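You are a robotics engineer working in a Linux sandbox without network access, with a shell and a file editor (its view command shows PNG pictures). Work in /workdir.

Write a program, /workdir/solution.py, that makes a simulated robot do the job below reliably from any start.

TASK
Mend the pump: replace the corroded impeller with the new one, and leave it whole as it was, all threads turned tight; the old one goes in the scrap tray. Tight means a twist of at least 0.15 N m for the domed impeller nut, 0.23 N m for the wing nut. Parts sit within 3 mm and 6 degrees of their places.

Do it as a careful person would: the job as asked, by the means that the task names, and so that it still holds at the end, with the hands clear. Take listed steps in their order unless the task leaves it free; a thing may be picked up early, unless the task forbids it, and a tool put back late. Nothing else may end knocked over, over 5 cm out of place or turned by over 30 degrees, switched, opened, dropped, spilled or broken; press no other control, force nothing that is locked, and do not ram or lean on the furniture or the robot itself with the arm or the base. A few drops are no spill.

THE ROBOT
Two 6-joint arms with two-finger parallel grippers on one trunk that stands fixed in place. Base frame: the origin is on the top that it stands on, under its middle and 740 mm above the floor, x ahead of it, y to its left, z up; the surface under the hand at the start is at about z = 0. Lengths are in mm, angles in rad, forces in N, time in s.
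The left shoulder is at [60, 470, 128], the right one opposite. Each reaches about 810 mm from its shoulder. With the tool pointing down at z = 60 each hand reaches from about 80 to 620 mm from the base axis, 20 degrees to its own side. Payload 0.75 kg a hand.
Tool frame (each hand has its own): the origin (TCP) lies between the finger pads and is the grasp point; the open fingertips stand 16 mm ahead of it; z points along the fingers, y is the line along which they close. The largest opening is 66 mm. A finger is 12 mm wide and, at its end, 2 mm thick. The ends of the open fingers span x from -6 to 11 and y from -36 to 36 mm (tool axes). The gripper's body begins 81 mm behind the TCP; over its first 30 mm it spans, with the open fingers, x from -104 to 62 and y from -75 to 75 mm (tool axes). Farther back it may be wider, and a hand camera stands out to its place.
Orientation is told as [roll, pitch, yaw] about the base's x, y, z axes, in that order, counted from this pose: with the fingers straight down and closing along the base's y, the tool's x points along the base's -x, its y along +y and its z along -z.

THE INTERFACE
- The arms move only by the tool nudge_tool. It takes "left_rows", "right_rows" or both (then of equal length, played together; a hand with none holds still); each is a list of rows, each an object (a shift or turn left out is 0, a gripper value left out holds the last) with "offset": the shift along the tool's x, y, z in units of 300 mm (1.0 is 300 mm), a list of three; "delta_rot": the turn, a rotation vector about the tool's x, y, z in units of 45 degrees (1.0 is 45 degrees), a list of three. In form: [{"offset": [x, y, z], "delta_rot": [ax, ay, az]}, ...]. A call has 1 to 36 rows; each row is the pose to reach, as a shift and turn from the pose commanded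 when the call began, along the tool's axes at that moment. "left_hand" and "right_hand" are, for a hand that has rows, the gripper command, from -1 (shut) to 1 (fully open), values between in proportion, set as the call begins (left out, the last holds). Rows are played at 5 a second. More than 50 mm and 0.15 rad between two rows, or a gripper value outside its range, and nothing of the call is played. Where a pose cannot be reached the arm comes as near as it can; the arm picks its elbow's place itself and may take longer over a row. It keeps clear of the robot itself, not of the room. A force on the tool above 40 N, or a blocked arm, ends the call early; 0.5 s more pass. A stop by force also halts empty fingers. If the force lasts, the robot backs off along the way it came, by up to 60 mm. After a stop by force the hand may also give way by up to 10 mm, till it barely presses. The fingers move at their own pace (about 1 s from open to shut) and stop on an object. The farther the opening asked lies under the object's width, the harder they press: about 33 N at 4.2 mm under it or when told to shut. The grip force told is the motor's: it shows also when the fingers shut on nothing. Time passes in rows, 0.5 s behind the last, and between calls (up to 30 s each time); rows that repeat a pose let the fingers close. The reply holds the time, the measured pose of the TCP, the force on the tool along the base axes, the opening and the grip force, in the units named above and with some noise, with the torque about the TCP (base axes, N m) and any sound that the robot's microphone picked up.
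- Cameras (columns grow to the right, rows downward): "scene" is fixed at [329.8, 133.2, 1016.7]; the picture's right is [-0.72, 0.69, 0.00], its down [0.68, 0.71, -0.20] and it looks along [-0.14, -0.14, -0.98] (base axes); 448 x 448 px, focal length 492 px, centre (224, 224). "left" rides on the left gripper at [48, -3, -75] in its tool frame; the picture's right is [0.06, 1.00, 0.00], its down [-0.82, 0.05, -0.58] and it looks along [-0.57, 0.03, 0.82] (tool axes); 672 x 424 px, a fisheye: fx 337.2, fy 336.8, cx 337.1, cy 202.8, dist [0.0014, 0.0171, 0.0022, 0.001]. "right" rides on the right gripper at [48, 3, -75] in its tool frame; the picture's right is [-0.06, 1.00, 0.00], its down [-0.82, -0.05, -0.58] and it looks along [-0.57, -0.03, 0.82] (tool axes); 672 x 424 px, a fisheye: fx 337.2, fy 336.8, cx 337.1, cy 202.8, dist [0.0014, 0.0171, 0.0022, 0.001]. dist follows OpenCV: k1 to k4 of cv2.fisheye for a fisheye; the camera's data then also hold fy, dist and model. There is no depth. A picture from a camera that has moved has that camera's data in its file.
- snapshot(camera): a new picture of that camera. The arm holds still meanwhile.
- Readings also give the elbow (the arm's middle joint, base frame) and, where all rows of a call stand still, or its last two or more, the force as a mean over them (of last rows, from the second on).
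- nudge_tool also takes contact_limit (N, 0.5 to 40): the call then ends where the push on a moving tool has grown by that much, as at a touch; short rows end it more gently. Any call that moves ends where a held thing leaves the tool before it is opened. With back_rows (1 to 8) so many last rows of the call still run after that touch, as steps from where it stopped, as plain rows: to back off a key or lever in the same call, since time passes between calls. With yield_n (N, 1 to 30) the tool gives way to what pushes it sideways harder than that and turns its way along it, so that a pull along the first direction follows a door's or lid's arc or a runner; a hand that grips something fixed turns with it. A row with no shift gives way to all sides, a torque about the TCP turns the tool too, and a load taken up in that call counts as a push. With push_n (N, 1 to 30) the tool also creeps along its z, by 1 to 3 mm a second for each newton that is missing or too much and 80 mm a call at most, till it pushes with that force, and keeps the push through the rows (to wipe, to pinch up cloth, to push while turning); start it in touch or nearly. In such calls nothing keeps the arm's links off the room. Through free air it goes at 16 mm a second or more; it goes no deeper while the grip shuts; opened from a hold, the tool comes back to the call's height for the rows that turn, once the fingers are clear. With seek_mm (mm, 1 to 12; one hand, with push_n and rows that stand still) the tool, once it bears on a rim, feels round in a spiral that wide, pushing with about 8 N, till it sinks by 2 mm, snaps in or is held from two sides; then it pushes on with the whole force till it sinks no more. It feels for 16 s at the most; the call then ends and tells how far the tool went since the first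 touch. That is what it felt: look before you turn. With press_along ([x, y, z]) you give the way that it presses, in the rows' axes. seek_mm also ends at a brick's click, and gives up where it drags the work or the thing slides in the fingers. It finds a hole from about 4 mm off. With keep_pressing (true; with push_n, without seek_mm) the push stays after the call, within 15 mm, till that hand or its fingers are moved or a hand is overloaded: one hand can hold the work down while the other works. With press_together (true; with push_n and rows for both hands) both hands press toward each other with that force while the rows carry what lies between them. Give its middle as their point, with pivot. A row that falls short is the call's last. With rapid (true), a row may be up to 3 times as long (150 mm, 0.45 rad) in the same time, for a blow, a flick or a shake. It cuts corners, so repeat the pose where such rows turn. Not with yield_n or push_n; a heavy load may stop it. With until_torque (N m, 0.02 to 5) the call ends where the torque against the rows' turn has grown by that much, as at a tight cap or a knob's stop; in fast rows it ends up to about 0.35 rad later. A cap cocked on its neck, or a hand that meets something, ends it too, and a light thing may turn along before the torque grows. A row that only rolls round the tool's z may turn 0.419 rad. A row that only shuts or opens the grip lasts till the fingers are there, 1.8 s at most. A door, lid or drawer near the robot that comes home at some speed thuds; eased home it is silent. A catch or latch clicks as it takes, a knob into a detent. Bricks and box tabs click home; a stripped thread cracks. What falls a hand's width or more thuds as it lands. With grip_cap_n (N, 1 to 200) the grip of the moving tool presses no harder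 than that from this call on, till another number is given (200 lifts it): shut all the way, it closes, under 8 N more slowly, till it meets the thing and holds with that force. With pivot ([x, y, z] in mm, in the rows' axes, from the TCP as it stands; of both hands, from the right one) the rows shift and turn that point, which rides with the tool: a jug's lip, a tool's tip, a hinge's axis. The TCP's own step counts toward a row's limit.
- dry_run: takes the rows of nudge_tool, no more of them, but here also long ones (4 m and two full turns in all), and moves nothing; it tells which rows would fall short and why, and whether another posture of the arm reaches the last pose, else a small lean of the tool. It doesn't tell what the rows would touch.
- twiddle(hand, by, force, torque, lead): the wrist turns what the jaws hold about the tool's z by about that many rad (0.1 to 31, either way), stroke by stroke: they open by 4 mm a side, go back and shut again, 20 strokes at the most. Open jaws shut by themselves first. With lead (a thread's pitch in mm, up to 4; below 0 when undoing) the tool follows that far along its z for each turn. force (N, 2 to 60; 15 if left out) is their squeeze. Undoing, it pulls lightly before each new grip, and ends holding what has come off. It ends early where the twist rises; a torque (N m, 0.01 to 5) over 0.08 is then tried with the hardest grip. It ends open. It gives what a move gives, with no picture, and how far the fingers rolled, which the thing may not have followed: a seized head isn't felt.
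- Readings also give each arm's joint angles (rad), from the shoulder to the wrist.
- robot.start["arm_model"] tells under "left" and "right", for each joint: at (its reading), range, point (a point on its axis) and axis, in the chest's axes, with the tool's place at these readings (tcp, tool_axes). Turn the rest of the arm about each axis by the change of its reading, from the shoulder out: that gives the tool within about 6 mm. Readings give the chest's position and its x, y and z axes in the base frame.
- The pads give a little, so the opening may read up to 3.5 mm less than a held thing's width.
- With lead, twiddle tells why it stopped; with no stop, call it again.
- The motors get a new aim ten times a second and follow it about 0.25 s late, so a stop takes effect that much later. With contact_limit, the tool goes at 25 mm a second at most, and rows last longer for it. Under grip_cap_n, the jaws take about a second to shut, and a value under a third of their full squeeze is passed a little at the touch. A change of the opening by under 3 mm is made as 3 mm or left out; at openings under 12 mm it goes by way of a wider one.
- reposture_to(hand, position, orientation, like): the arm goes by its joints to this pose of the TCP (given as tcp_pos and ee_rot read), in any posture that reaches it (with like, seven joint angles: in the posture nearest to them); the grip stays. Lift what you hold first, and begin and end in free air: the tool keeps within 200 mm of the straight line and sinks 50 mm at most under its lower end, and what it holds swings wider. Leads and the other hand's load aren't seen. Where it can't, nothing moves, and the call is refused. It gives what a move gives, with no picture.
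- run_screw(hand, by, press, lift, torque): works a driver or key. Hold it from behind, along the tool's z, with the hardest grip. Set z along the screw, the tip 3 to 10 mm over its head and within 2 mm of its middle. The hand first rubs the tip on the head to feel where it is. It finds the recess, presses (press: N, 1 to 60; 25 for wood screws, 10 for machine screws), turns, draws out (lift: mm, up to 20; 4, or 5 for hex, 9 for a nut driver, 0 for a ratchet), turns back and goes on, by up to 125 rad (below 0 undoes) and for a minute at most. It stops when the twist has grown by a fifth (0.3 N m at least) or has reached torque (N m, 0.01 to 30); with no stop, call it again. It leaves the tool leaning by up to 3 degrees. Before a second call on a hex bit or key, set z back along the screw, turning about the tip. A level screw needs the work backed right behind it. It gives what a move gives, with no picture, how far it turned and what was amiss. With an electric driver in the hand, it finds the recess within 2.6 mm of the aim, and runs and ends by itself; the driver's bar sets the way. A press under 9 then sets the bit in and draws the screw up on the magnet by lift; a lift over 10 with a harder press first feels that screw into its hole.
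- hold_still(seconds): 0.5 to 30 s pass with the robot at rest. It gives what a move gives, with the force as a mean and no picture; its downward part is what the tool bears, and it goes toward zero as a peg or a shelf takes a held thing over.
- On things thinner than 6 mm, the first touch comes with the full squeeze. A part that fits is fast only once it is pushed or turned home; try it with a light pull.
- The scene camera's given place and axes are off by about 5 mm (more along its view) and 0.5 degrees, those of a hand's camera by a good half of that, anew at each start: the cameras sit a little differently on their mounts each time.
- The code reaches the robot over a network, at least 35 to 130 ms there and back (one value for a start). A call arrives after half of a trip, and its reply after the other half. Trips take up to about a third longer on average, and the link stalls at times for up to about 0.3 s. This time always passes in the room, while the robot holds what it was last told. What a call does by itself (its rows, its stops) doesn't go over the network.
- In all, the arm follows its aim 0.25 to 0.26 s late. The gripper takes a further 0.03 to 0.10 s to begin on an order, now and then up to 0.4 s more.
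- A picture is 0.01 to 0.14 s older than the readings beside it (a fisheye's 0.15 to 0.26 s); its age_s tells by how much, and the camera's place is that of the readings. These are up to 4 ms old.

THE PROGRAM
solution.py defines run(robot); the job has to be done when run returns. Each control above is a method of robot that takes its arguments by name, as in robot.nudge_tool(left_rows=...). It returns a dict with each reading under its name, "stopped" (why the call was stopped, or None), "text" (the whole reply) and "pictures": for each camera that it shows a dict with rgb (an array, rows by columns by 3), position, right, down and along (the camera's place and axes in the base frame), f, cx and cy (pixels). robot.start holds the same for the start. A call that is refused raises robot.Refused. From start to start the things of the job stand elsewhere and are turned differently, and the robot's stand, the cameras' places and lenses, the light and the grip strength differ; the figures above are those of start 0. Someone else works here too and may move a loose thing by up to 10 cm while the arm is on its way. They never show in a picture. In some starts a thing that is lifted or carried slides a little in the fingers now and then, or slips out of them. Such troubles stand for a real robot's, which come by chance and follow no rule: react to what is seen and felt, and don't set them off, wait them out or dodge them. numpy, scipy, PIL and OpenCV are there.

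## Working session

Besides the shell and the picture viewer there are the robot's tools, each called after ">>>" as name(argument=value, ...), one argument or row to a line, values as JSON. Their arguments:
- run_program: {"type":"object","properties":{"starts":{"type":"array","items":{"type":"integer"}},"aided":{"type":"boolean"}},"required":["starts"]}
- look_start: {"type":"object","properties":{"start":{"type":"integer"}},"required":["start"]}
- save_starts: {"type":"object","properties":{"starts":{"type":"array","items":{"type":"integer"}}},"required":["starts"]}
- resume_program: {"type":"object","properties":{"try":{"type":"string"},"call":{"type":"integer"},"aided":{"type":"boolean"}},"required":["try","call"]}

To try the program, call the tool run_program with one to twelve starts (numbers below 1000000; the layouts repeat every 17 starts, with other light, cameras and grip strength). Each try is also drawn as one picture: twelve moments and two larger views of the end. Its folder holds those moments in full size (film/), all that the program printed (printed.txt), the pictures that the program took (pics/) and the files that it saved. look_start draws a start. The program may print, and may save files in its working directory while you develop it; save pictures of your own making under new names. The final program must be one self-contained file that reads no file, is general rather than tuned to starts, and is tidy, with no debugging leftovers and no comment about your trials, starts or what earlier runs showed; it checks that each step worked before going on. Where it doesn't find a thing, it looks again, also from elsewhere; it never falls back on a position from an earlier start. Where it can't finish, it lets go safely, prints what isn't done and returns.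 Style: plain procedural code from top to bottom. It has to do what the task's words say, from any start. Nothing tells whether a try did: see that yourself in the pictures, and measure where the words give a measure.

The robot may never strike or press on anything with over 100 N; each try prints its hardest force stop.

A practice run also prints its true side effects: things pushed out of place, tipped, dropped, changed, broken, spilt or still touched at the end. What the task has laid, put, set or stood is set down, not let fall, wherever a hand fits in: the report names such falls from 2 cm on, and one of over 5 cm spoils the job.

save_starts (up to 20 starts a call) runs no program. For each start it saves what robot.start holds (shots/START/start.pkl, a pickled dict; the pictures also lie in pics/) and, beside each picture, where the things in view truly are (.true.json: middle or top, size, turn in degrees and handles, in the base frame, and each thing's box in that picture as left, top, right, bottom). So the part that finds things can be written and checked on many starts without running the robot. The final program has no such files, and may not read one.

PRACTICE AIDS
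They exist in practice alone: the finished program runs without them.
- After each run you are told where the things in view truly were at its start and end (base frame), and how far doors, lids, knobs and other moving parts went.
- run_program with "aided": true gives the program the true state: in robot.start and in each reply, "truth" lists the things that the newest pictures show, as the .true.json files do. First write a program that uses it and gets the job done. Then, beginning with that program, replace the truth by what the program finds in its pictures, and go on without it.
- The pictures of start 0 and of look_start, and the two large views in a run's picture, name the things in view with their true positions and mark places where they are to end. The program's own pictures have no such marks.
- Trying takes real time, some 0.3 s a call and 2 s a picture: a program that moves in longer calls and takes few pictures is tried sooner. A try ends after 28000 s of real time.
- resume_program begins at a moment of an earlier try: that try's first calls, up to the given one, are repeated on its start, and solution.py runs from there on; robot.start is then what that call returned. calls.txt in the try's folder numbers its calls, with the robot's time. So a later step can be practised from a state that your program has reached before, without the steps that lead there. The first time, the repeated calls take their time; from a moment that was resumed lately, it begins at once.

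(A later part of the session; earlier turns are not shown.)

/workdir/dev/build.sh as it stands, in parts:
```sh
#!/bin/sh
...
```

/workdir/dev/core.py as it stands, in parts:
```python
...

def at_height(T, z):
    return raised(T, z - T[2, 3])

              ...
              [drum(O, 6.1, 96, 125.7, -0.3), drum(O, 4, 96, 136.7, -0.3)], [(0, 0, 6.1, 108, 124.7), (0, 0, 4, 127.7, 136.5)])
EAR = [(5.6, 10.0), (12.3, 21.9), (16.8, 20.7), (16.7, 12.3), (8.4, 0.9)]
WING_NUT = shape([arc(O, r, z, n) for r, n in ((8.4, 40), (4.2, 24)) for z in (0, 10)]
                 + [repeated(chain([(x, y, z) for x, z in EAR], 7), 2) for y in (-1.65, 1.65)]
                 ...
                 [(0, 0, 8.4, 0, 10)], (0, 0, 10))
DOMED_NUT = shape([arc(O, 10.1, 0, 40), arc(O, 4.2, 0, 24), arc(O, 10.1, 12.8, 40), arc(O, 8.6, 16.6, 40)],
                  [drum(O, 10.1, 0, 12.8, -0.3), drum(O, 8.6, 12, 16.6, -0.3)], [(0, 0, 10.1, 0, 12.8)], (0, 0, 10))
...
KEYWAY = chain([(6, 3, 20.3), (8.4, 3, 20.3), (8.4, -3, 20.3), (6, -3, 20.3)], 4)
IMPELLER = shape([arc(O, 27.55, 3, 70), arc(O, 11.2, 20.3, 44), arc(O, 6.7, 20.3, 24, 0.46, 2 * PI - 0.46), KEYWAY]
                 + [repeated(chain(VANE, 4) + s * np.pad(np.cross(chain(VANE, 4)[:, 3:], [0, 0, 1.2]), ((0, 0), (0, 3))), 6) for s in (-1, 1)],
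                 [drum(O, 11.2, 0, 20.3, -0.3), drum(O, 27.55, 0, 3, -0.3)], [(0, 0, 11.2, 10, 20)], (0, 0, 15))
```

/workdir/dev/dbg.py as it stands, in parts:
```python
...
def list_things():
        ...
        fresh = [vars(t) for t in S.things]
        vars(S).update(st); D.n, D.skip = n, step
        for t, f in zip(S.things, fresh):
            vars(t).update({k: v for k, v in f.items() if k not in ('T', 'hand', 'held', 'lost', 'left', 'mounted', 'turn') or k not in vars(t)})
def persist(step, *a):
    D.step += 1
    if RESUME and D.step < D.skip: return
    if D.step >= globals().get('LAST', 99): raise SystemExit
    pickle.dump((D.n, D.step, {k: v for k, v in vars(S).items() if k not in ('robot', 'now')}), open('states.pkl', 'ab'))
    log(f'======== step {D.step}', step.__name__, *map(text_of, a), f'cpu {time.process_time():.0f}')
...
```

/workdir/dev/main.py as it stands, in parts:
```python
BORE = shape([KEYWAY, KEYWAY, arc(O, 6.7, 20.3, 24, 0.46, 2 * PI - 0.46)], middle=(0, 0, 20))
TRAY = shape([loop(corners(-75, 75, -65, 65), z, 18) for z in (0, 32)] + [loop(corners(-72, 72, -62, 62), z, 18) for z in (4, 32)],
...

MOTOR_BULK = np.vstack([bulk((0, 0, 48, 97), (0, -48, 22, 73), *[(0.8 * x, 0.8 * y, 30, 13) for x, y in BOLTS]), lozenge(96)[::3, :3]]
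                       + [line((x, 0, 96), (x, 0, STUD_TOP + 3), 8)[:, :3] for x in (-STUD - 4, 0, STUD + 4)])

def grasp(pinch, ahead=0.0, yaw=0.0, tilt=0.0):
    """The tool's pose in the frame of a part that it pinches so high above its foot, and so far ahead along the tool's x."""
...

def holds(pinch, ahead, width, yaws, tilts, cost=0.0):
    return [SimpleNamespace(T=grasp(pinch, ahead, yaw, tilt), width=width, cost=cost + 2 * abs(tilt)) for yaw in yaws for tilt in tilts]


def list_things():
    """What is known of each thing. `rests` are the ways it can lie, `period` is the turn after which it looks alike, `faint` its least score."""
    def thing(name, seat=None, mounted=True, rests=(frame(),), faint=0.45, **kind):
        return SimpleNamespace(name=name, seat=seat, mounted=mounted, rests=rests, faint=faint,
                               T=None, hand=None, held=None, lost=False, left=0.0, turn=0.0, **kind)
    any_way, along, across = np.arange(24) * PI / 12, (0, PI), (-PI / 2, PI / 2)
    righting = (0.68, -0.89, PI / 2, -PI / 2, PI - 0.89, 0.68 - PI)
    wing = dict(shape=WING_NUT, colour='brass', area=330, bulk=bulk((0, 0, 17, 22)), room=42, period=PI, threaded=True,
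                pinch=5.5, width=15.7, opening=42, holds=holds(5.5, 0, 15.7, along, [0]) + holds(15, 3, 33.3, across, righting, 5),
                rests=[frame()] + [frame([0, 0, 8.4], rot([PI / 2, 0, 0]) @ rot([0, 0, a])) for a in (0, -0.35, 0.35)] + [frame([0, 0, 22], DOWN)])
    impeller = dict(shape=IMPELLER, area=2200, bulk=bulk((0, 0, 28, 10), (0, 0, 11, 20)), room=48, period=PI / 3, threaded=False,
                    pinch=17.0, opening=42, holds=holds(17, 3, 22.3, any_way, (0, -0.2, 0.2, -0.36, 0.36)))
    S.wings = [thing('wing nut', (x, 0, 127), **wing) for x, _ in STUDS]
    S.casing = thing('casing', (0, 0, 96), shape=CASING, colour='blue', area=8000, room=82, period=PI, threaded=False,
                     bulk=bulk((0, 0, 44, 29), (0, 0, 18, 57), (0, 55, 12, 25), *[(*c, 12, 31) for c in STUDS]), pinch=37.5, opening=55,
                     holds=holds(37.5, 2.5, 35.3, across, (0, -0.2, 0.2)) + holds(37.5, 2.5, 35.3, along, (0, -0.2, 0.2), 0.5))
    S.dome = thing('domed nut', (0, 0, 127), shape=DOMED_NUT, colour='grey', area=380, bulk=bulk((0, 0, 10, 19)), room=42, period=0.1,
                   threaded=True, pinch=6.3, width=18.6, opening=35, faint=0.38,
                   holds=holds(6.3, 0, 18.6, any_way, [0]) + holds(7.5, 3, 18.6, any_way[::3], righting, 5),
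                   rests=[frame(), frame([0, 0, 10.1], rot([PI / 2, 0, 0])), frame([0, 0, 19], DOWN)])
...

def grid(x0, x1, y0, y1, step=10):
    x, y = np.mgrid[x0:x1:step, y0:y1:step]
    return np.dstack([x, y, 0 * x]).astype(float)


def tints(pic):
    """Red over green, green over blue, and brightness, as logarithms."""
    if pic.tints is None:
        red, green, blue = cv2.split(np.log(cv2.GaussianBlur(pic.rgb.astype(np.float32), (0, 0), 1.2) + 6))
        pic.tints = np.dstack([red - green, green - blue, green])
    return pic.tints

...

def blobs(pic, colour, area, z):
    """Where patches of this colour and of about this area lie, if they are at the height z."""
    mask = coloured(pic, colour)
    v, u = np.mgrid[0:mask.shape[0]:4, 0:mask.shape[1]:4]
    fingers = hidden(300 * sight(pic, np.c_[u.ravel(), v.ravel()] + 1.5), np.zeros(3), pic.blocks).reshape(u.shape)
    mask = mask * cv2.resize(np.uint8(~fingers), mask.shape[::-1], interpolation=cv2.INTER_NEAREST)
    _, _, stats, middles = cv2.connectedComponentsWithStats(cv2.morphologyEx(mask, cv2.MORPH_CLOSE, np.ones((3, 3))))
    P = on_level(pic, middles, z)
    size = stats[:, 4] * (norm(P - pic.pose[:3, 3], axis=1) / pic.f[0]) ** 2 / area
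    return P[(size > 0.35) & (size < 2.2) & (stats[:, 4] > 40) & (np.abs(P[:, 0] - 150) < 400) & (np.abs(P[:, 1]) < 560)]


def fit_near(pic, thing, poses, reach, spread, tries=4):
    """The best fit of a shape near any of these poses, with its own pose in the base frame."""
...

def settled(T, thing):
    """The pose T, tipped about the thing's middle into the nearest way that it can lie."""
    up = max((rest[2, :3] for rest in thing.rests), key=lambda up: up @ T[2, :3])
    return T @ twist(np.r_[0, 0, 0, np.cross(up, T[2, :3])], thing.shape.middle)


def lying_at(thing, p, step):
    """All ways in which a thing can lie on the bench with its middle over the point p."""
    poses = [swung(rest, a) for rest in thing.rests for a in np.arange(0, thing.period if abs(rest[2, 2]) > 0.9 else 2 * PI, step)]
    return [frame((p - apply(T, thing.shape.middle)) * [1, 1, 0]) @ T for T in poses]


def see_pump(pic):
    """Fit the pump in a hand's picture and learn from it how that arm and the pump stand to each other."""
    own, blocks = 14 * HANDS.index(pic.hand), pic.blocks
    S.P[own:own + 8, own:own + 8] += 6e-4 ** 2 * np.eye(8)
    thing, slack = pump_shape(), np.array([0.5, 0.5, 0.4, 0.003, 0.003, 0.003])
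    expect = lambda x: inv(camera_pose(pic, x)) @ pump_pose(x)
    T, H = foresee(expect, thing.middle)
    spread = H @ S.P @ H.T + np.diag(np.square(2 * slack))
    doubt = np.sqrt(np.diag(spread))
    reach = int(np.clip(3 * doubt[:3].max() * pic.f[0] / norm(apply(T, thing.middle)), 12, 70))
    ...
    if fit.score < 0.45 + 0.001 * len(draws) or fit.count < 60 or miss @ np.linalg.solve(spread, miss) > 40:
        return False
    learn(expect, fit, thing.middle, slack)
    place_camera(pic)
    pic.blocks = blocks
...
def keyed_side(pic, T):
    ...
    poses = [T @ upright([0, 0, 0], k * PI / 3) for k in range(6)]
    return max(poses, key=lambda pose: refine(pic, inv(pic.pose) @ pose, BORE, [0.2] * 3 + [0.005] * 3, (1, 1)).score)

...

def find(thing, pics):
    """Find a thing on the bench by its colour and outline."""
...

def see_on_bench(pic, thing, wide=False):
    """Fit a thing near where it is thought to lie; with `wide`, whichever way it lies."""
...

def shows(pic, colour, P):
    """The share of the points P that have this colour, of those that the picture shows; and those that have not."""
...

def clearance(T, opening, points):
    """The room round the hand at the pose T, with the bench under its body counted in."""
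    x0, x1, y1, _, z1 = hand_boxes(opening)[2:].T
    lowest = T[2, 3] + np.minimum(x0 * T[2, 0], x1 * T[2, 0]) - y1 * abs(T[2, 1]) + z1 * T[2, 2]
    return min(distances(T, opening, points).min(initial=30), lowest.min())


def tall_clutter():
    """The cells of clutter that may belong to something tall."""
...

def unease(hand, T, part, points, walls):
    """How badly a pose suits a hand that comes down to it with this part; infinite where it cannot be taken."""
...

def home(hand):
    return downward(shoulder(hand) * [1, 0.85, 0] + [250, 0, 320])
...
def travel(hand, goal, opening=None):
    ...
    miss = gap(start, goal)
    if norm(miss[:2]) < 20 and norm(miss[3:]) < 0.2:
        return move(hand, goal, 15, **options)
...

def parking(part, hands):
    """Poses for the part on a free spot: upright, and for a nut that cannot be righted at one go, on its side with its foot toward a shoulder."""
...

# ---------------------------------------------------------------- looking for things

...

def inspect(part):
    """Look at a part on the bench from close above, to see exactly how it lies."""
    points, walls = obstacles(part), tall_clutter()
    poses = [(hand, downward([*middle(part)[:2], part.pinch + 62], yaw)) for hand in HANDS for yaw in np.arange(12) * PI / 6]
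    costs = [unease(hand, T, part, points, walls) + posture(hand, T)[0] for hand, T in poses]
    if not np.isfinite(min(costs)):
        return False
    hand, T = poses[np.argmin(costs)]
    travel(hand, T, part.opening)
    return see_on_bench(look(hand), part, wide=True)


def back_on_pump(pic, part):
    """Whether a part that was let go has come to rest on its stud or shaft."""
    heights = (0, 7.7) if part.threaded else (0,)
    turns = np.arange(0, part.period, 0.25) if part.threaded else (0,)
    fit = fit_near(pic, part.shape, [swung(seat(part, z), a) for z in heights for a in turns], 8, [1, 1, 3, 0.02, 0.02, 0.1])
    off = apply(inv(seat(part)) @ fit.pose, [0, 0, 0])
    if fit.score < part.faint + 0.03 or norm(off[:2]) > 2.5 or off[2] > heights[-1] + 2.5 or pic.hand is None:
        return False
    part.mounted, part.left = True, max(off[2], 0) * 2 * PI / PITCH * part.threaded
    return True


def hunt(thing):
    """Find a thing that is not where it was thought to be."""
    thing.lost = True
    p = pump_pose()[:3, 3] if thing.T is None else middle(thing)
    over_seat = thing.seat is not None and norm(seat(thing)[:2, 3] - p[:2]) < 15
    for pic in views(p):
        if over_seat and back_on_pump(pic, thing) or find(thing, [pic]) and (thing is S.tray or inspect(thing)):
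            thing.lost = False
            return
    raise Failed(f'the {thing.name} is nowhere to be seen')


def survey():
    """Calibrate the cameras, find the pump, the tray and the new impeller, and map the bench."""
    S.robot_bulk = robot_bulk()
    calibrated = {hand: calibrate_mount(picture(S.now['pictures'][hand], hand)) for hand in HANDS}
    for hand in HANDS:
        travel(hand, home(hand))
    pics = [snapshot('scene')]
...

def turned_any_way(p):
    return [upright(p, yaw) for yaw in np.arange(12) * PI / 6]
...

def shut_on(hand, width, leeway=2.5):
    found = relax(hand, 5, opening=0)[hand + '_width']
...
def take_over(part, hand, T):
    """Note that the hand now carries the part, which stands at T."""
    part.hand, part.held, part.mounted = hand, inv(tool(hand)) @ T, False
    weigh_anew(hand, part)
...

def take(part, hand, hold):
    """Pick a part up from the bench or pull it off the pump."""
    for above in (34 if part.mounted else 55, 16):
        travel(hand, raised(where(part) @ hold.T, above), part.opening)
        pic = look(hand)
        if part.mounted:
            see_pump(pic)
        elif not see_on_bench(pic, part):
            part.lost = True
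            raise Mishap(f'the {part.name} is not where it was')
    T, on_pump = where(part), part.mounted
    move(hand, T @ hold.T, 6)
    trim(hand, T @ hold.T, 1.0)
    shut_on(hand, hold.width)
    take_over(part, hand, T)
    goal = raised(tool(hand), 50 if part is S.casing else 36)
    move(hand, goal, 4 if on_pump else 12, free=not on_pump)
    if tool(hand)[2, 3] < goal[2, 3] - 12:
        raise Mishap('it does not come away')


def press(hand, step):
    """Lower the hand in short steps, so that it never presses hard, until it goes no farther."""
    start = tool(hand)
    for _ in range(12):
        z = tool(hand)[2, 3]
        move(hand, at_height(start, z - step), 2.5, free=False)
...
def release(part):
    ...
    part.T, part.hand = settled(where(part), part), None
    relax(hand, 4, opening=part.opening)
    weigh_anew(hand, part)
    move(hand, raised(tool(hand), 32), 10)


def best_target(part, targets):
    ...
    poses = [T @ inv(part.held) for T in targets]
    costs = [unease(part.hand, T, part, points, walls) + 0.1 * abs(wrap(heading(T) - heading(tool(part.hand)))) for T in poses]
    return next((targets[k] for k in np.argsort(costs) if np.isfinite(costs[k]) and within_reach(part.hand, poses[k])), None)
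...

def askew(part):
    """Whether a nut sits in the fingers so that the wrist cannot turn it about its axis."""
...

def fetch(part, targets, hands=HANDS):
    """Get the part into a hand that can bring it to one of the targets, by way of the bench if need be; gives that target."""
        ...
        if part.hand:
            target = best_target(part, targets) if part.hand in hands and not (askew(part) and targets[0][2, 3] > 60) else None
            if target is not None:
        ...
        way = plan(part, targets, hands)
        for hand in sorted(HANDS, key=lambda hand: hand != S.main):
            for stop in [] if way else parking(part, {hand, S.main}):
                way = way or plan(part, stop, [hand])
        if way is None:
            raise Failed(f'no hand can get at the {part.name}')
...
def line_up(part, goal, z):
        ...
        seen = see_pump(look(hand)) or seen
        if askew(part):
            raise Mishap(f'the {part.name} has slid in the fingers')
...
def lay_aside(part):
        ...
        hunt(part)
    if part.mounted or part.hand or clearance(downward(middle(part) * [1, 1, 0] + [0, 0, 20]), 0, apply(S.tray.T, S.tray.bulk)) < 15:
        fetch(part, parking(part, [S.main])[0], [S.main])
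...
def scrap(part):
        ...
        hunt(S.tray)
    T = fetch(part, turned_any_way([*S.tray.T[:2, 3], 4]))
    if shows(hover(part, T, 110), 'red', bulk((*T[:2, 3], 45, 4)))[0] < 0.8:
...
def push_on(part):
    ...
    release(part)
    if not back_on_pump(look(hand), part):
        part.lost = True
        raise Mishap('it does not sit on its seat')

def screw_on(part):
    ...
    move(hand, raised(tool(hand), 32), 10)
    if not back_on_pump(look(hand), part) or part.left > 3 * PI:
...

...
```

View /tmp/m.png

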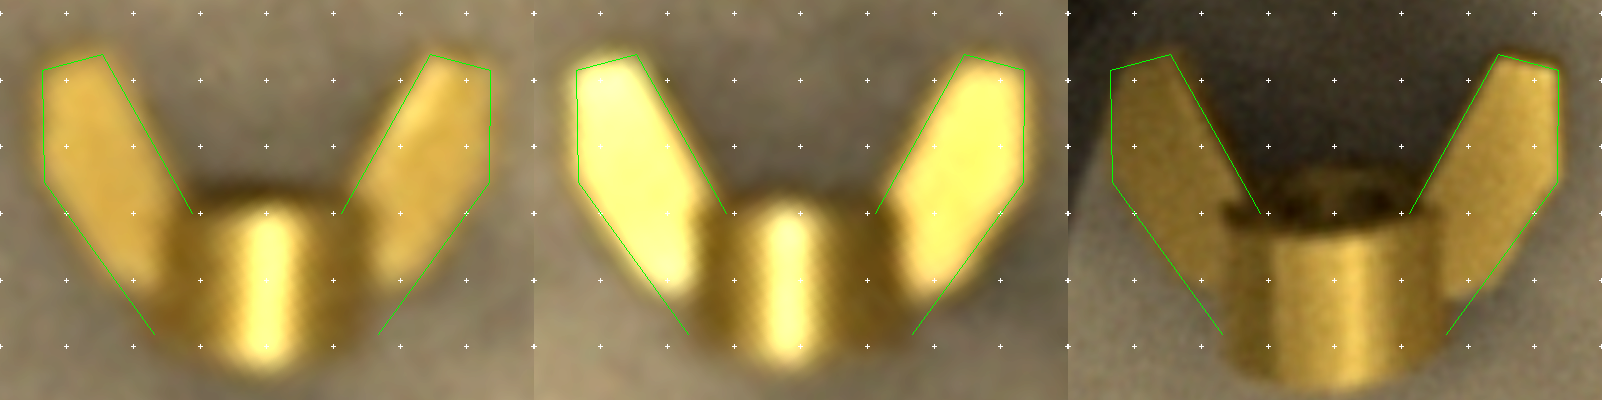

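```bash
cd /workdir/dev; cp main.py main_026.py; cp core.py core_026.py; python - <<'EOF'
def sub(s, a, b, n=1):
    assert s.count(a) >= 1, a
    assert n != 1 or s.count(a) == 1, a
    return s.replace(a, b)
def cut(s, a, b, new):
    i = s.index(a); j = s.index(b, i)
    return s[:i] + new + s[j:]
s = open('core.py').read()
s = sub(s, "EAR = [(5.6, 10.0), (12.3, 21.9), (16.8, 20.7), (16.7, 12.3), (8.4, 0.9)]", "EAR = [(5.8, 10.0), (12.3, 21.9), (16.8, 20.7), (16.7, 12.3), (10.9, 4.2)]")
s = cut(s, "WING_NUT = shape(", "DOMED_NUT", '''WING_NUT = shape([arc(O, r, z, n) for r, n in ((8.3, 40), (4.2, 24)) for z in (0, 10)]
                 + [repeated(chain([(x, y, z) for x, z in EAR], 7), 2) for y in (-1.65, 1.65)]
                 + [repeated(line((x, -1.65, z), (x, 1.65, z), 3), 2) for x, z in EAR[1:4]],
                 [drum(O, 8.3, 0, 10, -0.3)] + [solid([(s * x, y, z) for x, z in EAR for y in (-1.65, 1.65)], -0.3) for s in (-1, 1)],
                 [(0, 0, 8.3, 0, 10)], (0, 0, 10))
''')
s = cut(s, "IMPELLER = shape(", "\0" if False else "[(0, 0, 11.2, 10, 20)]", '''BORE = np.vstack([KEYWAY, arc(O, 6.7, 20.3, 24, 0.46, 2 * PI - 0.46)])
IMPELLER = shape([arc(O, 27.55, 3, 70), arc(O, 27.55, 0, 70), arc(O, 11.2, 20.3, 44), BORE, BORE * [1, 1, 0, 1, 1, 1]]
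                 + [repeated(chain(VANE, 4) + s * np.pad(np.cross(chain(VANE, 4)[:, 3:], [0, 0, 1.2]), ((0, 0), (0, 3))), 6) for s in (-1, 1)],
                 [drum(O, 11.2, 0, 20.3, -0.3), drum(O, 27.55, 0, 3, -0.3)], ''')
s = sub(s, "[(0, 0, 11.2, 10, 20)], (0, 0, 15))", "[(0, 0, 11.2, 10, 20)], (0, 0, 10))")
s = sub(s, '''def at_height(T, z):''', '''def backed(T, d):
    return T @ frame([0, 0, -d])


def at_height(T, z):''')
open('core.py', 'w').write(s)

s = open('main.py').read()
s = sub(s, "BORE = shape([KEYWAY, KEYWAY, arc(O, 6.7, 20.3, 24, 0.46, 2 * PI - 0.46)], middle=(0, 0, 20))", "KEYED_BORE = shape([KEYWAY, BORE], middle=(0, 0, 20))")
s = sub(s, "@ pose, BORE, [0.2]", "@ pose, KEYED_BORE, [0.2]")
s = cut(s, "MOTOR_BULK =", "def grasp", '''def grid(x0, x1, y0, y1, step=10):
    x, y = np.mgrid[x0:x1:step, y0:y1:step]
    return np.dstack([x, y, 0 * x]).astype(float)


MOTOR_BULK = np.vstack([bulk((0, 0, 46, 97), (0, -48, 21, 73), *[(*c, 7, 12) for c in BOLTS]), lozenge(96)[::3, :3], lozenge(85)[::3, :3],
                        grid(-66, 67, -61, 62, 11).reshape(-1, 3) + [0, 0, 6]]
                       + [line((x, 0, 96), (x, 0, STUD_TOP + 3), 8)[:, :3] for x in (-STUD - 4, 0, STUD + 4)])


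''')
s = cut(s, "def grid(x0, x1, y0, y1, step=10):\n    x, y = np.mgrid[x0:x1:step, y0:y1:step]\n    return np.dstack([x, y, 0 * x]).astype(float)\n\n\ndef tints", "def tints", "")
s = cut(s, "def holds(", "    S.wings = [", '''def holds(pinch, ahead, width, yaws, tilts, cost=0.0):
    return [SimpleNamespace(T=grasp(pinch, ahead, yaw, tilt), width=width, cost=cost + 2 * abs(tilt)) for yaw in yaws for tilt in tilts]


def list_things():
    """What is known of each thing. `rests` are the ways it can lie, `period` is the turn after which it looks alike, `faint` its least score."""
    def thing(name, seat=None, mounted=True, rests=(frame(),), faint=0.45, **kind):
        return SimpleNamespace(name=name, seat=seat, mounted=mounted, rests=rests, faint=faint,
                               T=None, hand=None, held=None, lost=False, left=0.0, turn=0.0, **kind)
    any_way, along, across = np.arange(24) * PI / 12, (0, PI), (-PI / 2, PI / 2)
    slight, steep, all_round = (0, -0.2, 0.2, -0.36, 0.36), (-0.5, 0.5, -0.68, 0.68, -0.89), np.arange(-15, 15) * PI / 15 + 0.05
    wing = dict(shape=WING_NUT, colour='brass', area=330, bulk=bulk((0, 0, 17, 22)), room=42, period=PI, threaded=True, pinch=5.5, width=15.7, opening=42,
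                holds=holds(5.5, 0, 15.7, along, [0]) + holds(7, 3, 15.7, along, all_round, 3) + holds(15, 3, 33.3, across, all_round, 5),
                rests=[frame()] + [frame([0, 0, 8.3], rot([PI / 2, 0, 0]) @ rot([0, 0, a])) for a in (0, -0.35, 0.35)] + [frame([0, 0, 22], DOWN)])
    impeller = dict(shape=IMPELLER, area=2200, bulk=bulk((0, 0, 28, 10), (0, 0, 11, 20)), room=48, period=PI / 3, threaded=False, pinch=17.0, opening=42,
                    holds=holds(17, 3, 22.3, any_way, slight + steep) + holds(5, 3, 55, any_way[::2], PI + np.array(slight + steep), 3),
                    rests=[frame(), frame([0, 0, 20.3], DOWN)])
''')
s = sub(s, "holds=holds(37.5, 2.5, 35.3, across, (0, -0.2, 0.2)) + holds(37.5, 2.5, 35.3, along, (0, -0.2, 0.2), 0.5))",
           "holds=holds(37.5, 2.5, 35.3, across, slight[:3]) + holds(37.5, 2.5, 35.3, along, slight[:3], 0.5) + holds(44, 3, 35.3, any_way[::2], slight + steep, 3))")
s = sub(s, "holds(7.5, 3, 18.6, any_way[::3], righting, 5)", "holds(7.5, 3, 18.6, any_way[::2], all_round, 3)")
s = cut(s, "def blobs(", "def fit_near", '''def blobs(pic, colour, area, z):
    """Where patches of this colour and of about this area lie, if they are at the height z."""
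    mask = coloured(pic, colour)
    v, u = np.mgrid[0:mask.shape[0]:4, 0:mask.shape[1]:4]
    fingers = hidden(300 * sight(pic, np.c_[u.ravel(), v.ravel()] + 1.5), np.zeros(3), pic.blocks).reshape(u.shape)
    mask = mask * cv2.resize(np.uint8(~fingers), mask.shape[::-1], interpolation=cv2.INTER_NEAREST)
    _, _, stats, middles = cv2.connectedComponentsWithStats(cv2.morphologyEx(mask, cv2.MORPH_CLOSE, np.ones((3, 3))))
    P = on_level(pic, middles, z)
    size = stats[:, 4] * (norm(P - pic.pose[:3, 3], axis=1) / pic.f[0]) ** 2 / area
    return P[(size > 0.3) & (size < 2.2) & (stats[:, 4] > 40) & (np.abs(P[:, 0] - 150) < 400) & (np.abs(P[:, 1]) < 560)]


''')
s = cut(s, "def settled(", "def see_pump", '''def settled(T, thing):
    """The pose T, tipped about the thing's middle into the way that it lies on a flat top, unless it leans on something."""
    if thing is S.dome and abs(T[2, 2]) < 0.98:
        T = T @ upright([0, 0, 0], np.arctan2(-T[2, 0], T[2, 1]))
    ups = [a * rest[2, :3] for rest in thing.rests for a in ([1, 1, 1], [-1, -1, 1])]
    tip = np.cross(max(ups, key=lambda up: up @ T[2, :3]), T[2, :3])
    return T @ twist(np.r_[0, 0, 0, tip], thing.shape.middle) if norm(tip) < 0.12 or in_the_open(thing, T) else T


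def in_the_open(thing, T):
    """Whether a thing at T has nothing near it to lean on."""
    return not S.main or cKDTree(obstacles(thing)[:, :2]).query(apply(T, thing.bulk)[:, :2])[0].min() > 8


def lying_at(thing, p, step):
    """All ways in which a thing can lie with its middle at the point p."""
    poses = [swung(rest, a) for rest in thing.rests for a in np.arange(0, thing.period if abs(rest[2, 2]) > 0.9 else 2 * PI, step)]
    return [frame(p - apply(T, thing.shape.middle)) @ T for T in poses]


''')
s = cut(s, "def find(thing, pics):", "def shows(", '''def fit_loose(pic, thing, poses, reach, shift, any_lean):
    """Fit a loose thing near these poses, leaving out what the pump hides; with `any_lean`, however it may lean on its neighbours."""
    view = SimpleNamespace(**vars(pic))
    if norm(poses[0][:2, 3] - pump_pose()[:2, 3]) > 12:
        view.blocks = pic.blocks + moved_solids(inv(pic.pose) @ pump_pose(), pump_shape().solids)
    fit = fit_near(view, thing.shape, poses, reach, [shift, shift, 3, 0.025, 0.025, 0.1], 3 + 2 * len(thing.rests))
    for size in (0.6, 0.4, 0.25, 0.12) if any_lean and not in_the_open(thing, fit.pose) else ():
        draws = S.dice.normal(0, 1, (60, 6)) * [2, 2, 4, size, size, size]
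        other = fit_near(view, thing.shape, [fit.pose @ twist(x, thing.shape.middle) for x in draws], 20, [5, 5, 5, 0.2, 0.2, 0.2], 8)
        fit = other if other.merit > fit.merit + 2 else fit
    return fit


def find(thing, pics, ruled_out=()):
    """Find a thing on the bench or on top of the pump, by its colour and outline."""
    alike = [(middle(other), 0.3 * other.room) for other in S.things
             if other is not thing and other.colour == thing.colour and not other.lost and not other.hand and where(other) is not None]
    tall = cKDTree(S.clutter[S.clutter[:, 2] > 90, :2])
    fits = []
    for pic in pics:
        eye = pic.pose[:3, 3]
        for top in (0,) if thing.T is None else (0, 100, 112, 126):
            for p in blobs(pic, thing.colour, thing.area, top + thing.shape.middle[2]):
                if (norm(p[:2] - pump_pose()[:2, 3]) < 70 if top else tall.query(p[:2])[0] > 15) and sum(norm(p - q) < 20 for q in ruled_out) < 2 \\
                        and all(norm(np.cross(c - eye, p - eye)) / norm(p - eye) > r for c, r in alike):
                    fits.append(fit_loose(pic, thing, lying_at(thing, p, 0.22), int(0.3 * thing.room), 8, False))
    fit = max(fits, key=lambda f: f.merit, default=None)
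    if not fit or fit.score < thing.faint - 0.08 or fit.count < 40:
        return False
    thing.T = settled(fit.pose, thing)
    return True


def see_loose(pic, thing, wide=False):
    """Fit a thing near where it is thought to lie; with `wide`, whichever way it lies."""
    fit = fit_loose(pic, thing, lying_at(thing, middle(thing), 0.18) if wide else [thing.T], 40 if wide else 24, 4, wide)
    if fit.score < thing.faint or fit.count < 50:
        return False
    thing.T = settled(keyed_side(pic, fit.pose) if wide and thing is S.new else fit.pose, thing)
    if wide and thing is S.casing:
        thing.T = marked_side([pic], thing.T)
    return True


''')
s = s.replace("see_on_bench", "see_loose")
s = cut(s, "def clearance(", "def tall_clutter", '''def clearance(T, opening, points):
    """The room round the hand at the pose T, with the bench counted in, which the fingertips may all but touch."""
    x0, x1, y1, _, z1 = np.vstack([hand_boxes(opening)[2:], [-1.3, 8.5, opening / 2, 0, 16.3]]).T
    lowest = T[2, 3] + np.minimum(x0 * T[2, 0], x1 * T[2, 0]) - y1 * abs(T[2, 1]) + z1 * T[2, 2]
    return min(distances(T, opening, points).min(initial=30), lowest[:-1].min(), 30 * (lowest[-1] > 0.5))


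''')
s = cut(s, "def unease(", "def home(", '''def unease(hand, T, opening, points, walls):
    """How badly a pose suits a hand that comes down and in along its fingers; infinite where it cannot be taken."""
    if T[2, 2] > -0.55 or abs(T[2, 1]) > 0.4:
        return np.inf
    out = backed(T, 50)
    high = at_height(out, max(level(), out[2, 3])) if T[2, 2] < -0.9 else raised(out, 35)
    reach, bend = np.array([posture(hand, pose) for pose in (T, high)]).T
    wound = abs(wrap(heading(T) - bearing(hand, T[:3, 3])))
    if reach.max() > 0.975 or wound > 2.75 or bend.max() > 2.12 or bend.min() < 0.3:
        return np.inf
    room = min(clearance(pose, opening, points) for pose in (T, backed(T, 25), out, raised(out, 45)))
    crowding = np.count_nonzero(distances(T, opening, walls * [1, 1, 0] + [0, 0, T[2, 3] + 95]) < 15)
    strain = 20 * max(reach.max() - 0.88, 0) + 3 * max(0.7 - bend.min(), 0) + 0.1 * wound
    return np.inf if room < 2 else 0.003 * (30 - room) ** 2 + 12 / room + 0.05 * crowding + strain


''')
s = sub(s, "if norm(miss[:2]) < 20 and norm(miss[3:]) < 0.2:", "if (norm(miss[:2]) < 20 or norm(miss[:3]) < 45) and norm(miss[3:]) < 0.2:")
s = cut(s, "def parking(", "# ---------------------------------------------------------------- looking for", '''def turned_any_way(p, rest=frame()):
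    return [upright(p, yaw) @ rest for yaw in np.arange(12) * PI / 6]


def parking(part, hands):
    """Sets of poses for the part on a free spot, the best first: upright; on its side with its foot toward a shoulder; any way that it can lie."""
    p = free_spot(part, hands)
    sideways = [upright(p, bearing(hand, p) + PI / 2 + a) @ part.rests[1] for hand in hands for a in (0, -0.4, 0.4) if part.threaded]
    return [T for T in (turned_any_way(p), sideways, [T for rest in part.rests[1:] for T in turned_any_way(p, rest)]) if T]


''')
s = cut(s, "def inspect(", "def back_on_pump", '''def inspect(part):
    """Look at a part from close by, to see exactly how it lies."""
    points, walls, p = obstacles(part), tall_clutter(), middle(part)
    screen = moved_solids(pump_pose(), pump_shape().solids) if norm(p[:2] - pump_pose()[:2, 3]) > 12 else []
    options = []
    for away, tilt in ((58, 0), (58, 0.5), (58, -0.5), (110, 0), (110, 0.5), (110, -0.5), (170, 0)):
        for hand in HANDS:
            for yaw in np.arange(12) * PI / 6:
                T = backed(downward(p, yaw) @ frame(R=rot([0, tilt, 0])), away)
                cost = unease(hand, T, part.opening, points, walls) + posture(hand, T)[0] + away / 25 + 3 * abs(tilt) + S.dice.random()
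                if np.isfinite(cost):
                    options.append((cost + 20 * hidden(apply(part.T, part.bulk), (T @ S.arms[hand].mount)[:3, 3], screen).mean(), hand, T))
    for _, hand, T in sorted(options, key=lambda option: option[0])[:12]:
        if within_reach(hand, T):
            travel(hand, T, part.opening)
            return see_loose(look(hand), part, wide=True)
    return False


''')
s = sub(s, '''    part.mounted, part.left = True, max(off[2], 0) * 2 * PI / PITCH * part.threaded
''', '''    part.mounted, part.left = True, max(off[2], 0) * 2 * PI / PITCH * part.threaded
    part.turn = (heading(fit.pose) - heading(seat(part))) * part.threaded
''')
s = cut(s, "def hunt(", "def survey", '''def hunt(thing):
    """Find a thing that is not where it was thought to be."""
    thing.lost, ruled_out = True, []
    p = pump_pose()[:3, 3] if thing.T is None else middle(thing)
    over_seat = thing.seat is not None and norm(seat(thing)[:2, 3] - p[:2]) < 15
    for pic in views(p):
        if pic.hand and over_seat and see_pump(pic) and back_on_pump(pic, thing):
            break
        if find(thing, [pic], ruled_out):
            ruled_out.append(middle(thing))
            if thing is S.tray or inspect(thing):
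                break
    else:
        raise Failed(f'the {thing.name} is nowhere to be seen')
    thing.lost = False


''')
s = sub(s, " or pic.hand is None:\n        return False\n    part.mounted", ":\n        return False\n    part.mounted")
s = cut(s, "def turned_any_way(p):", "def shut_on", '''def over_seat(part, T):
    return norm(T[:2, 3] - seat(part)[:2, 3]) < 5


def surroundings(part, T):
    """What the hand has to keep clear of when the part is at T."""
    points = obstacles(part, pump=not over_seat(part, T))
    return points[points[:, 2] > apply(T, part.shape.edges[:, :3])[:, 2].min() + 2]


def askew(part, held):
    """Whether a part sits in the fingers so that it cannot be fitted: too steeply, or a nut off the wrist's axis."""
    if part.threaded:
        return held[2, 2] > -np.cos(0.08) or abs(held[0, 3]) > 2.9 or held[2, 3] > PAD + part.pinch + 4
    return held[2, 2] > -np.cos(0.45)


def spread_for(part, width):
    return min(66, max(part.opening, width + 14))


def plan(part, targets, hands):
    """The hand and the hold that best suit the part both where it is and at one of the targets; None if there is none."""
    source, walls = where(part), tall_clutter()
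    here, there = surroundings(part, source), surroundings(part, targets[0])
    ways = [(unease(hand, source @ hold.T, spread_for(part, hold.width), here, walls) + hold.cost, hand, hold) for hand in hands for hold in part.holds
            if not (over_seat(part, targets[0]) and askew(part, inv(hold.T)))]
    least, best = np.inf, None
    for cost, hand, hold in sorted(ways, key=lambda way: way[0]):
        if cost >= least:
            break
        more, target = min(((unease(hand, T @ hold.T, spread_for(part, hold.width), there, walls), T) for T in targets), key=lambda end: end[0])
        if cost + more < least and all(within_reach(hand, backed(T @ hold.T, d)) for T in (source, target) for d in (0, 55)):
            least, best = cost + more, (hand, hold)
    return best


''')
s = cut(s, "def take(part", "def press(", '''def take(part, hand, hold):
    """Pick a part up or pull it off the pump."""
    for away in (34 if part.mounted else 50, 16):
        travel(hand, backed(where(part) @ hold.T, away), spread_for(part, hold.width))
        pic = look(hand)
        if part.mounted:
            see_pump(pic)
        elif not see_loose(pic, part):
            part.lost = True
            raise Mishap(f'the {part.name} is not where it was')
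    T = where(part)
    move(hand, T @ hold.T, 6)
    trim(hand, T @ hold.T, 1.0)
    part.lost = not part.mounted
    shut_on(hand, hold.width)
    take_over(part, hand, T)
    start = tool(hand)
    if over_seat(part, T):
        move(hand, raised(start, 50 if part is S.casing else 36), 4, free=False)
    else:
        move(hand, raised(backed(start, 40), 5), 12)
    if tool(hand)[2, 3] < start[2, 3] + (38 if part is S.casing else 20):
        raise Mishap('it does not come away')


''')
s = sub(s, "part.hand, part.held, part.mounted = hand, inv(tool(hand)) @ T, False", "part.hand, part.held, part.mounted, part.lost = hand, inv(tool(hand)) @ T, False, False")
s = sub(s, '''    relax(hand, 4, opening=part.opening)
    weigh_anew(hand, part)
    move(hand, raised(tool(hand), 32), 10)
''', '''    relax(hand, 4, opening=spread_for(part, S.now[hand + '_width']))
    weigh_anew(hand, part)
    move(hand, backed(tool(hand), 32), 10)
''')
s = sub(s, "costs = [unease(part.hand, T, part, points, walls) + 0.1", "opening = spread_for(part, S.now[part.hand + '_width'])\n    costs = [unease(part.hand, T, opening, points, walls) + 0.1")
s = cut(s, "def askew(part):", "def fetch", "")
s = sub(s, "not (askew(part) and targets[0][2, 3] > 60)", "not (over_seat(part, targets[0]) and askew(part, part.held))")
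s = sub(s, "        if askew(part):", "        if askew(part, part.held):")
s = cut(s, "        for hand in sorted(HANDS, key=lambda hand: hand != S.main):", "        if way is None:", '''        stops = [(rank, hand != S.main, hand, stop) for hand in ([] if way else HANDS) for rank, stop in enumerate(parking(part, {hand, S.main}))]
        for _, _, hand, stop in sorted(stops, key=lambda stop: stop[:2]):
            way = way or plan(part, stop, [hand])
''')
s = sub(s, "    if part.mounted or part.hand or clearance(downward(middle(part) * [1, 1, 0] + [0, 0, 20]), 0, apply(S.tray.T, S.tray.bulk)) < 15:", "    if part.mounted or part.hand or not in_the_open(part, part.T):")
s = sub(s, "T = fetch(part, turned_any_way([*S.tray.T[:2, 3], 4]))", "T = fetch(part, [T for rest in part.rests for T in turned_any_way([*S.tray.T[:2, 3], 4], rest)])")
s = sub(s, '''    if not back_on_pump(look(hand), part) or part.left > 3 * PI:
        raise Mishap('it does not sit on its seat')
''', '''    if not back_on_pump(look(hand), part):
        raise Mishap('it does not sit on its seat')
''')
s = sub(s, "    over_seat = thing.seat is not None and norm(seat(thing)[:2, 3] - p[:2]) < 15\n", "    near_seat = thing.seat is not None and norm(seat(thing)[:2, 3] - p[:2]) < 15\n")
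s = sub(s, "if pic.hand and over_seat and see_pump", "if pic.hand and near_seat and see_pump")
open('main.py', 'w').write(s)
s = open('dbg.py').read(); s = s.replace('see_on_bench', 'see_loose'); 
s = s.replace("        vars(S).update(st); D.n", "        st.setdefault('dice', S.dice); vars(S).update(st); D.n")
open('dbg.py', 'w').write(s)
EOF
./build.sh dbg; cat > s9.py <<'EOF'
from o2 import *
def load_state(run, n):
    state(run, n); old = dict(vars(S)); list_things(); fresh = [vars(t) for t in S.things]; vars(S).update(old)
    for t, f in zip(S.things, fresh): vars(t).update({k: v for k, v in f.items() if k not in ('T', 'hand', 'held', 'lost', 'left', 'mounted', 'turn')})
if __name__ == '__main__':
    pics = pictures('026_start0'); load_state('026_start0', 291); ims = []
    S.old.lost = True; t0 = time.time()
    print(find(S.old, [ready(pics[288])]), middle(S.old), time.time() - t0)
    ims.append(crop(pics[288], inv(pics[288].pose) @ S.old.T, IMPELLER, 40, 400, (0, 0, 10), 2))
    for _ in range(3):
        t0 = time.time(); T = S.old.T; fit = fit_loose(ready(pics[291]), S.old, lying_at(S.old, middle(S.old), 0.18), 40, 4, True)
        print(fit.score, fit.count, apply(fit.pose, [0, 0, 10]), np.degrees(lean(fit.pose)), time.time() - t0)
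        ims.append(crop(pics[291], fit.T, IMPELLER, 40, 400, (0, 0, 10), 2))
    sheet(ims, 4); S.old.T = settled(fit.pose, S.old); S.old.lost = False
    t0 = time.time(); w = plan(S.old, [T for rest in S.old.rests for T in turned_any_way([*S.tray.T[:2, 3], 4], rest)], HANDS)
    print(w and (w[0], S.old.T @ w[1].T), time.time() - t0)
EOF
python s9.py
```

```text
True [79.96  9.05  7.95] 1.564291000366211
0.49737568736852866 336 [76.91  9.41 19.04] 17.563665029662083 3.001861333847046
0.5034824938201998 335 [76.89  9.43 19.09] 17.463899219612927 2.6666836738586426
0.5062516293093655 335 [76.82  9.43 19.15] 17.384685276115004 2.8527603149414062
('left', array([[ 0.75,  0.62, -0.24, 76.79],
       [ 0.43, -0.73, -0.53, 17.15],
       [-0.51,  0.29, -0.81, 38.3 ],
       [ 0.  ,  0.  ,  0.  ,  1.  ]])) 1.6101419925689697
```

View /tmp/m.png

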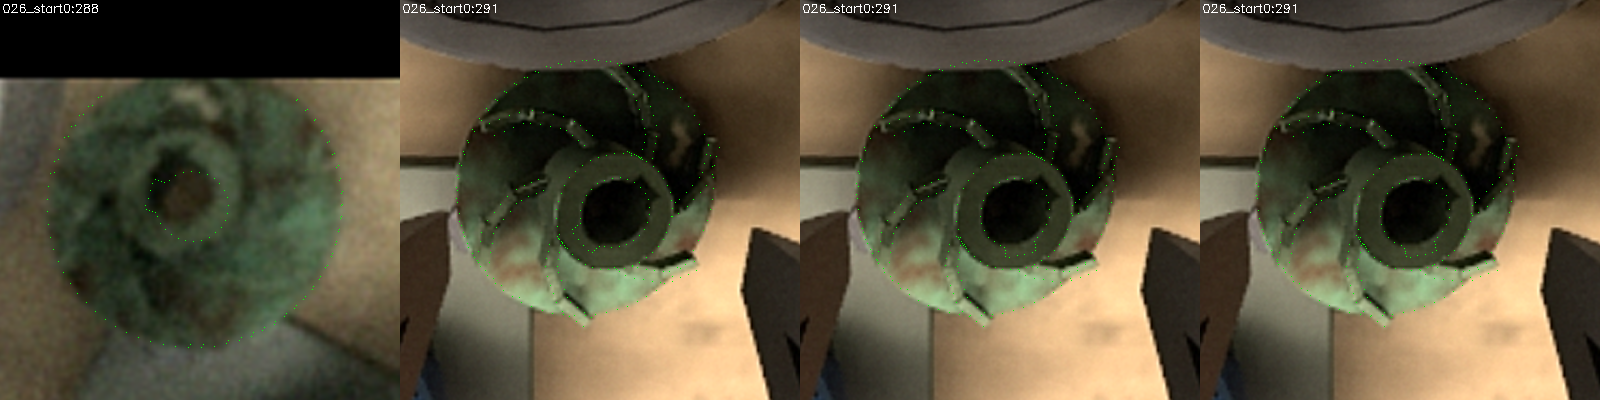

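```bash
cd /workdir/dev; python - <<'EOF'
s = open('main.py').read()
a = s.index("    for size in (0.6, 0.4, 0.25, 0.12)"); b = s.index("    return fit\n", a)
s = s[:a] + '''    for size in (0.25, 0.5, 0.25, 0.12) if any_lean and not in_the_open(thing, fit.pose) else ():
        draws = S.dice.normal(0, 1, (max(80, len(poses)), 6)) * [2, 2, 4, size, size, size]
        poses = [poses[k % len(poses)] @ twist(x, thing.shape.middle) for k, x in enumerate(draws)]
        other = fit_near(view, thing.shape, poses, reach, [5, 5, 5, 0.2, 0.2, 0.2], 10)
        fit = other if other.merit > fit.merit + 2 else fit
        poses = [fit.pose]
''' + s[b:]
open('main.py', 'w').write(s)
s = open('dbg.py').read()
s = s.replace("D.n, D.skip = n, step\n", "D.n, D.skip = n, RESUME[2] if len(RESUME) > 2 else step\n")
s = s.replace("def persist(step, *a):\n    D.step += 1\n    if RESUME and D.step < D.skip: return\n", "def persist(step, *a):\n    D.step += 1\n    if RESUME and D.step < D.skip: return\n    if RESUME and D.step == D.skip and 'prepare' in globals(): prepare()\n")
open('dbg.py', 'w').write(s)
EOF
cat > x20.py <<'EOF'
RESUME = ('026_start0', 291, 5)
LAST = 7
def prepare(): S.old.lost = True
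EOF
./build.sh dbg dev/x20.py; cd /workdir/dev; python s9.py
```

```text
True [79.96  9.05  7.95] 2.0212907791137695
0.503496037313502 335 [76.87  9.42 19.12] 17.45034107614496 3.7703540325164795
0.4891533154589303 336 [76.85  9.46 19.03] 17.39019048317384 3.820873737335205
0.4895004733440456 336 [77.01  9.44 18.87] 17.723946245490975 3.6448657512664795
('left', array([[ 0.75,  0.61, -0.24, 76.9 ],
       [ 0.43, -0.73, -0.53, 17.2 ],
       [-0.5 ,  0.3 , -0.81, 38.  ],
       [ 0.  ,  0.  ,  0.  ,  1.  ]])) 1.3520019054412842
```

>>> resume_program(
  try="026_start0",
  call=291,
  aided=true,
)

```text
start 0: the program ran to its end; ended at 595 s after 0 calls; force stops 0; side effects: pm impeller old was dropped, not set down; picture: runs/027_start0/film.png
truly, at the start (base frame, mm): new impeller middle [273.0, -111.0, 10.0], turned -17.0 degrees; blue pump casing middle [128.0, -70.0, 125.0], turned 90.0 degrees; domed impeller nut middle [140.0, -70.0, 136.0], turned 90.0 degrees; wing nut middle [140.0, -128.0, 138.0], turned 90.0 degrees; wing nut middle [140.0, -12.0, 138.0], turned 90.0 degrees; corroded impeller middle [140.0, -70.0, 117.0], turned 90.0 degrees; scrap top [191.0, 166.0, 4.0], turned 168.0 degrees; scrap tray middle [191.0, 166.0, 16.0], turned 168.0 degrees
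truly, at the end (base frame, mm): shaft seal middle [141.0, -71.0, 103.0], turned 91.0 degrees; new impeller middle [273.0, -111.0, 10.0], turned -17.0 degrees; blue pump casing middle [55.0, -258.0, 29.0], turned 119.0 degrees; domed impeller nut middle [175.0, -272.0, 10.0], turned 150.0 degrees; wing nut middle [242.0, -331.0, 11.0], turned -91.0 degrees; wing nut middle [253.0, -220.0, 11.0], turned -91.0 degrees; corroded impeller middle [81.0, 10.0, 18.0], turned 129.0 degrees; scrap top [191.0, 166.0, 4.0], turned 168.0 degrees; scrap tray middle [191.0, 166.0, 16.0], turned 168.0 degrees; pump leaflet middle [-166.0, 12.0, 133.0], turned 90.0 degrees; twenty tooth gear middle [-100.0, -350.0, 10.0], turned 98.0 degrees
Traceback (most recent call last):
  File "solution.py", line 1748, in run
    try: _run(robot)
         ~~~~^^^^^^^
  File "solution.py", line 1640, in run
    wake(robot)
    ~~~~^^^^^^^
  File "solution.py", line 1700, in wake
    _wake(Counted(robot)); note_truth(robot.start)
    ~~~~~^^^^^^^^^^^^^^^^
  File "solution.py", line 606, in wake
    mount=inv(read_pose(hand)) @ picture(S.now['pictures'][hand]).told)
                                         ~~~~~~~~~~~~~~~~~^^^^^^
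KeyError: 'right'

end t 595.1 calls 0 cpu 1
```

```bash
cd /workdir/dev; python - <<'EOF'
s = open('dbg.py').read()
s = s.replace("    _wake(Counted(robot)); note_truth(robot.start)\n", """    if RESUME: robot.start['pictures'] = pickle.load(open('/workdir/dev/startpics.pkl', 'rb'))
    _wake(Counted(robot)); note_truth(robot.start)
""")
open('dbg.py', 'w').write(s)
import pickle, glob, json, numpy as np, cv2
pics = {}
for h in ('left', 'right'):
    d = json.load(open(f'/workdir/start0/pics/000_{h}.json')); d['rgb'] = cv2.imread(f'/workdir/start0/pics/000_{h}.png')[:, :, ::-1].copy(); pics[h] = d
print({k: v for k, v in d.items() if k != 'rgb'})
pickle.dump(pics, open('startpics.pkl', 'wb'))
EOF
./build.sh dbg dev/x20.py
```

```text
{'position': [210.6, -127.1, 372.8], 'right': [0.0534, 0.9984, -0.0174], 'down': [0.8231, -0.0341, 0.5668], 'along': [0.5653, -0.0446, -0.8236], 'f': 337.2, 'cx': 337.1, 'cy': 202.8, 'fy': 336.8, 'dist': [0.0014, 0.0171, 0.0022, 0.001], 'model': 'fisheye', 'age_s': 0.203}
```

>>> resume_program(
  try="026_start0",
  call=291,
  aided=true,
)

```text
start 0: the program ran to its end; ended at 791 s after 116 calls; force stops 0; side effects: none; picture: runs/028_start0/film.png
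truly, at the start (base frame, mm): new impeller middle [273.0, -111.0, 10.0], turned -17.0 degrees; blue pump casing middle [128.0, -70.0, 125.0], turned 90.0 degrees; domed impeller nut middle [140.0, -70.0, 136.0], turned 90.0 degrees; wing nut middle [140.0, -128.0, 138.0], turned 90.0 degrees; wing nut middle [140.0, -12.0, 138.0], turned 90.0 degrees; corroded impeller middle [140.0, -70.0, 117.0], turned 90.0 degrees; scrap top [191.0, 166.0, 4.0], turned 168.0 degrees; scrap tray middle [191.0, 166.0, 16.0], turned 168.0 degrees
truly, at the end (base frame, mm): new impeller middle [140.0, -70.0, 117.0], turned 89.0 degrees; blue pump casing middle [55.0, -258.0, 29.0], turned 119.0 degrees; domed impeller nut middle [175.0, -272.0, 10.0], turned 150.0 degrees; wing nut middle [242.0, -331.0, 11.0], turned -91.0 degrees; wing nut middle [253.0, -220.0, 11.0], turned -91.0 degrees; corroded impeller middle [199.0, 169.0, 14.0], turned 30.0 degrees; scrap top [191.0, 166.0, 4.0], turned 168.0 degrees; scrap tray middle [191.0, 166.0, 16.0], turned 168.0 degrees; pump leaflet middle [-166.0, 12.0, 133.0], turned 90.0 degrees; twenty tooth gear middle [-100.0, -350.0, 10.0], turned 98.0 degrees
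[339] Mishap: the new impeller slipped out of the fingers.
[370] Mishap: it does not sit on its seat.
end t 790.8 calls 407 cpu 24
```

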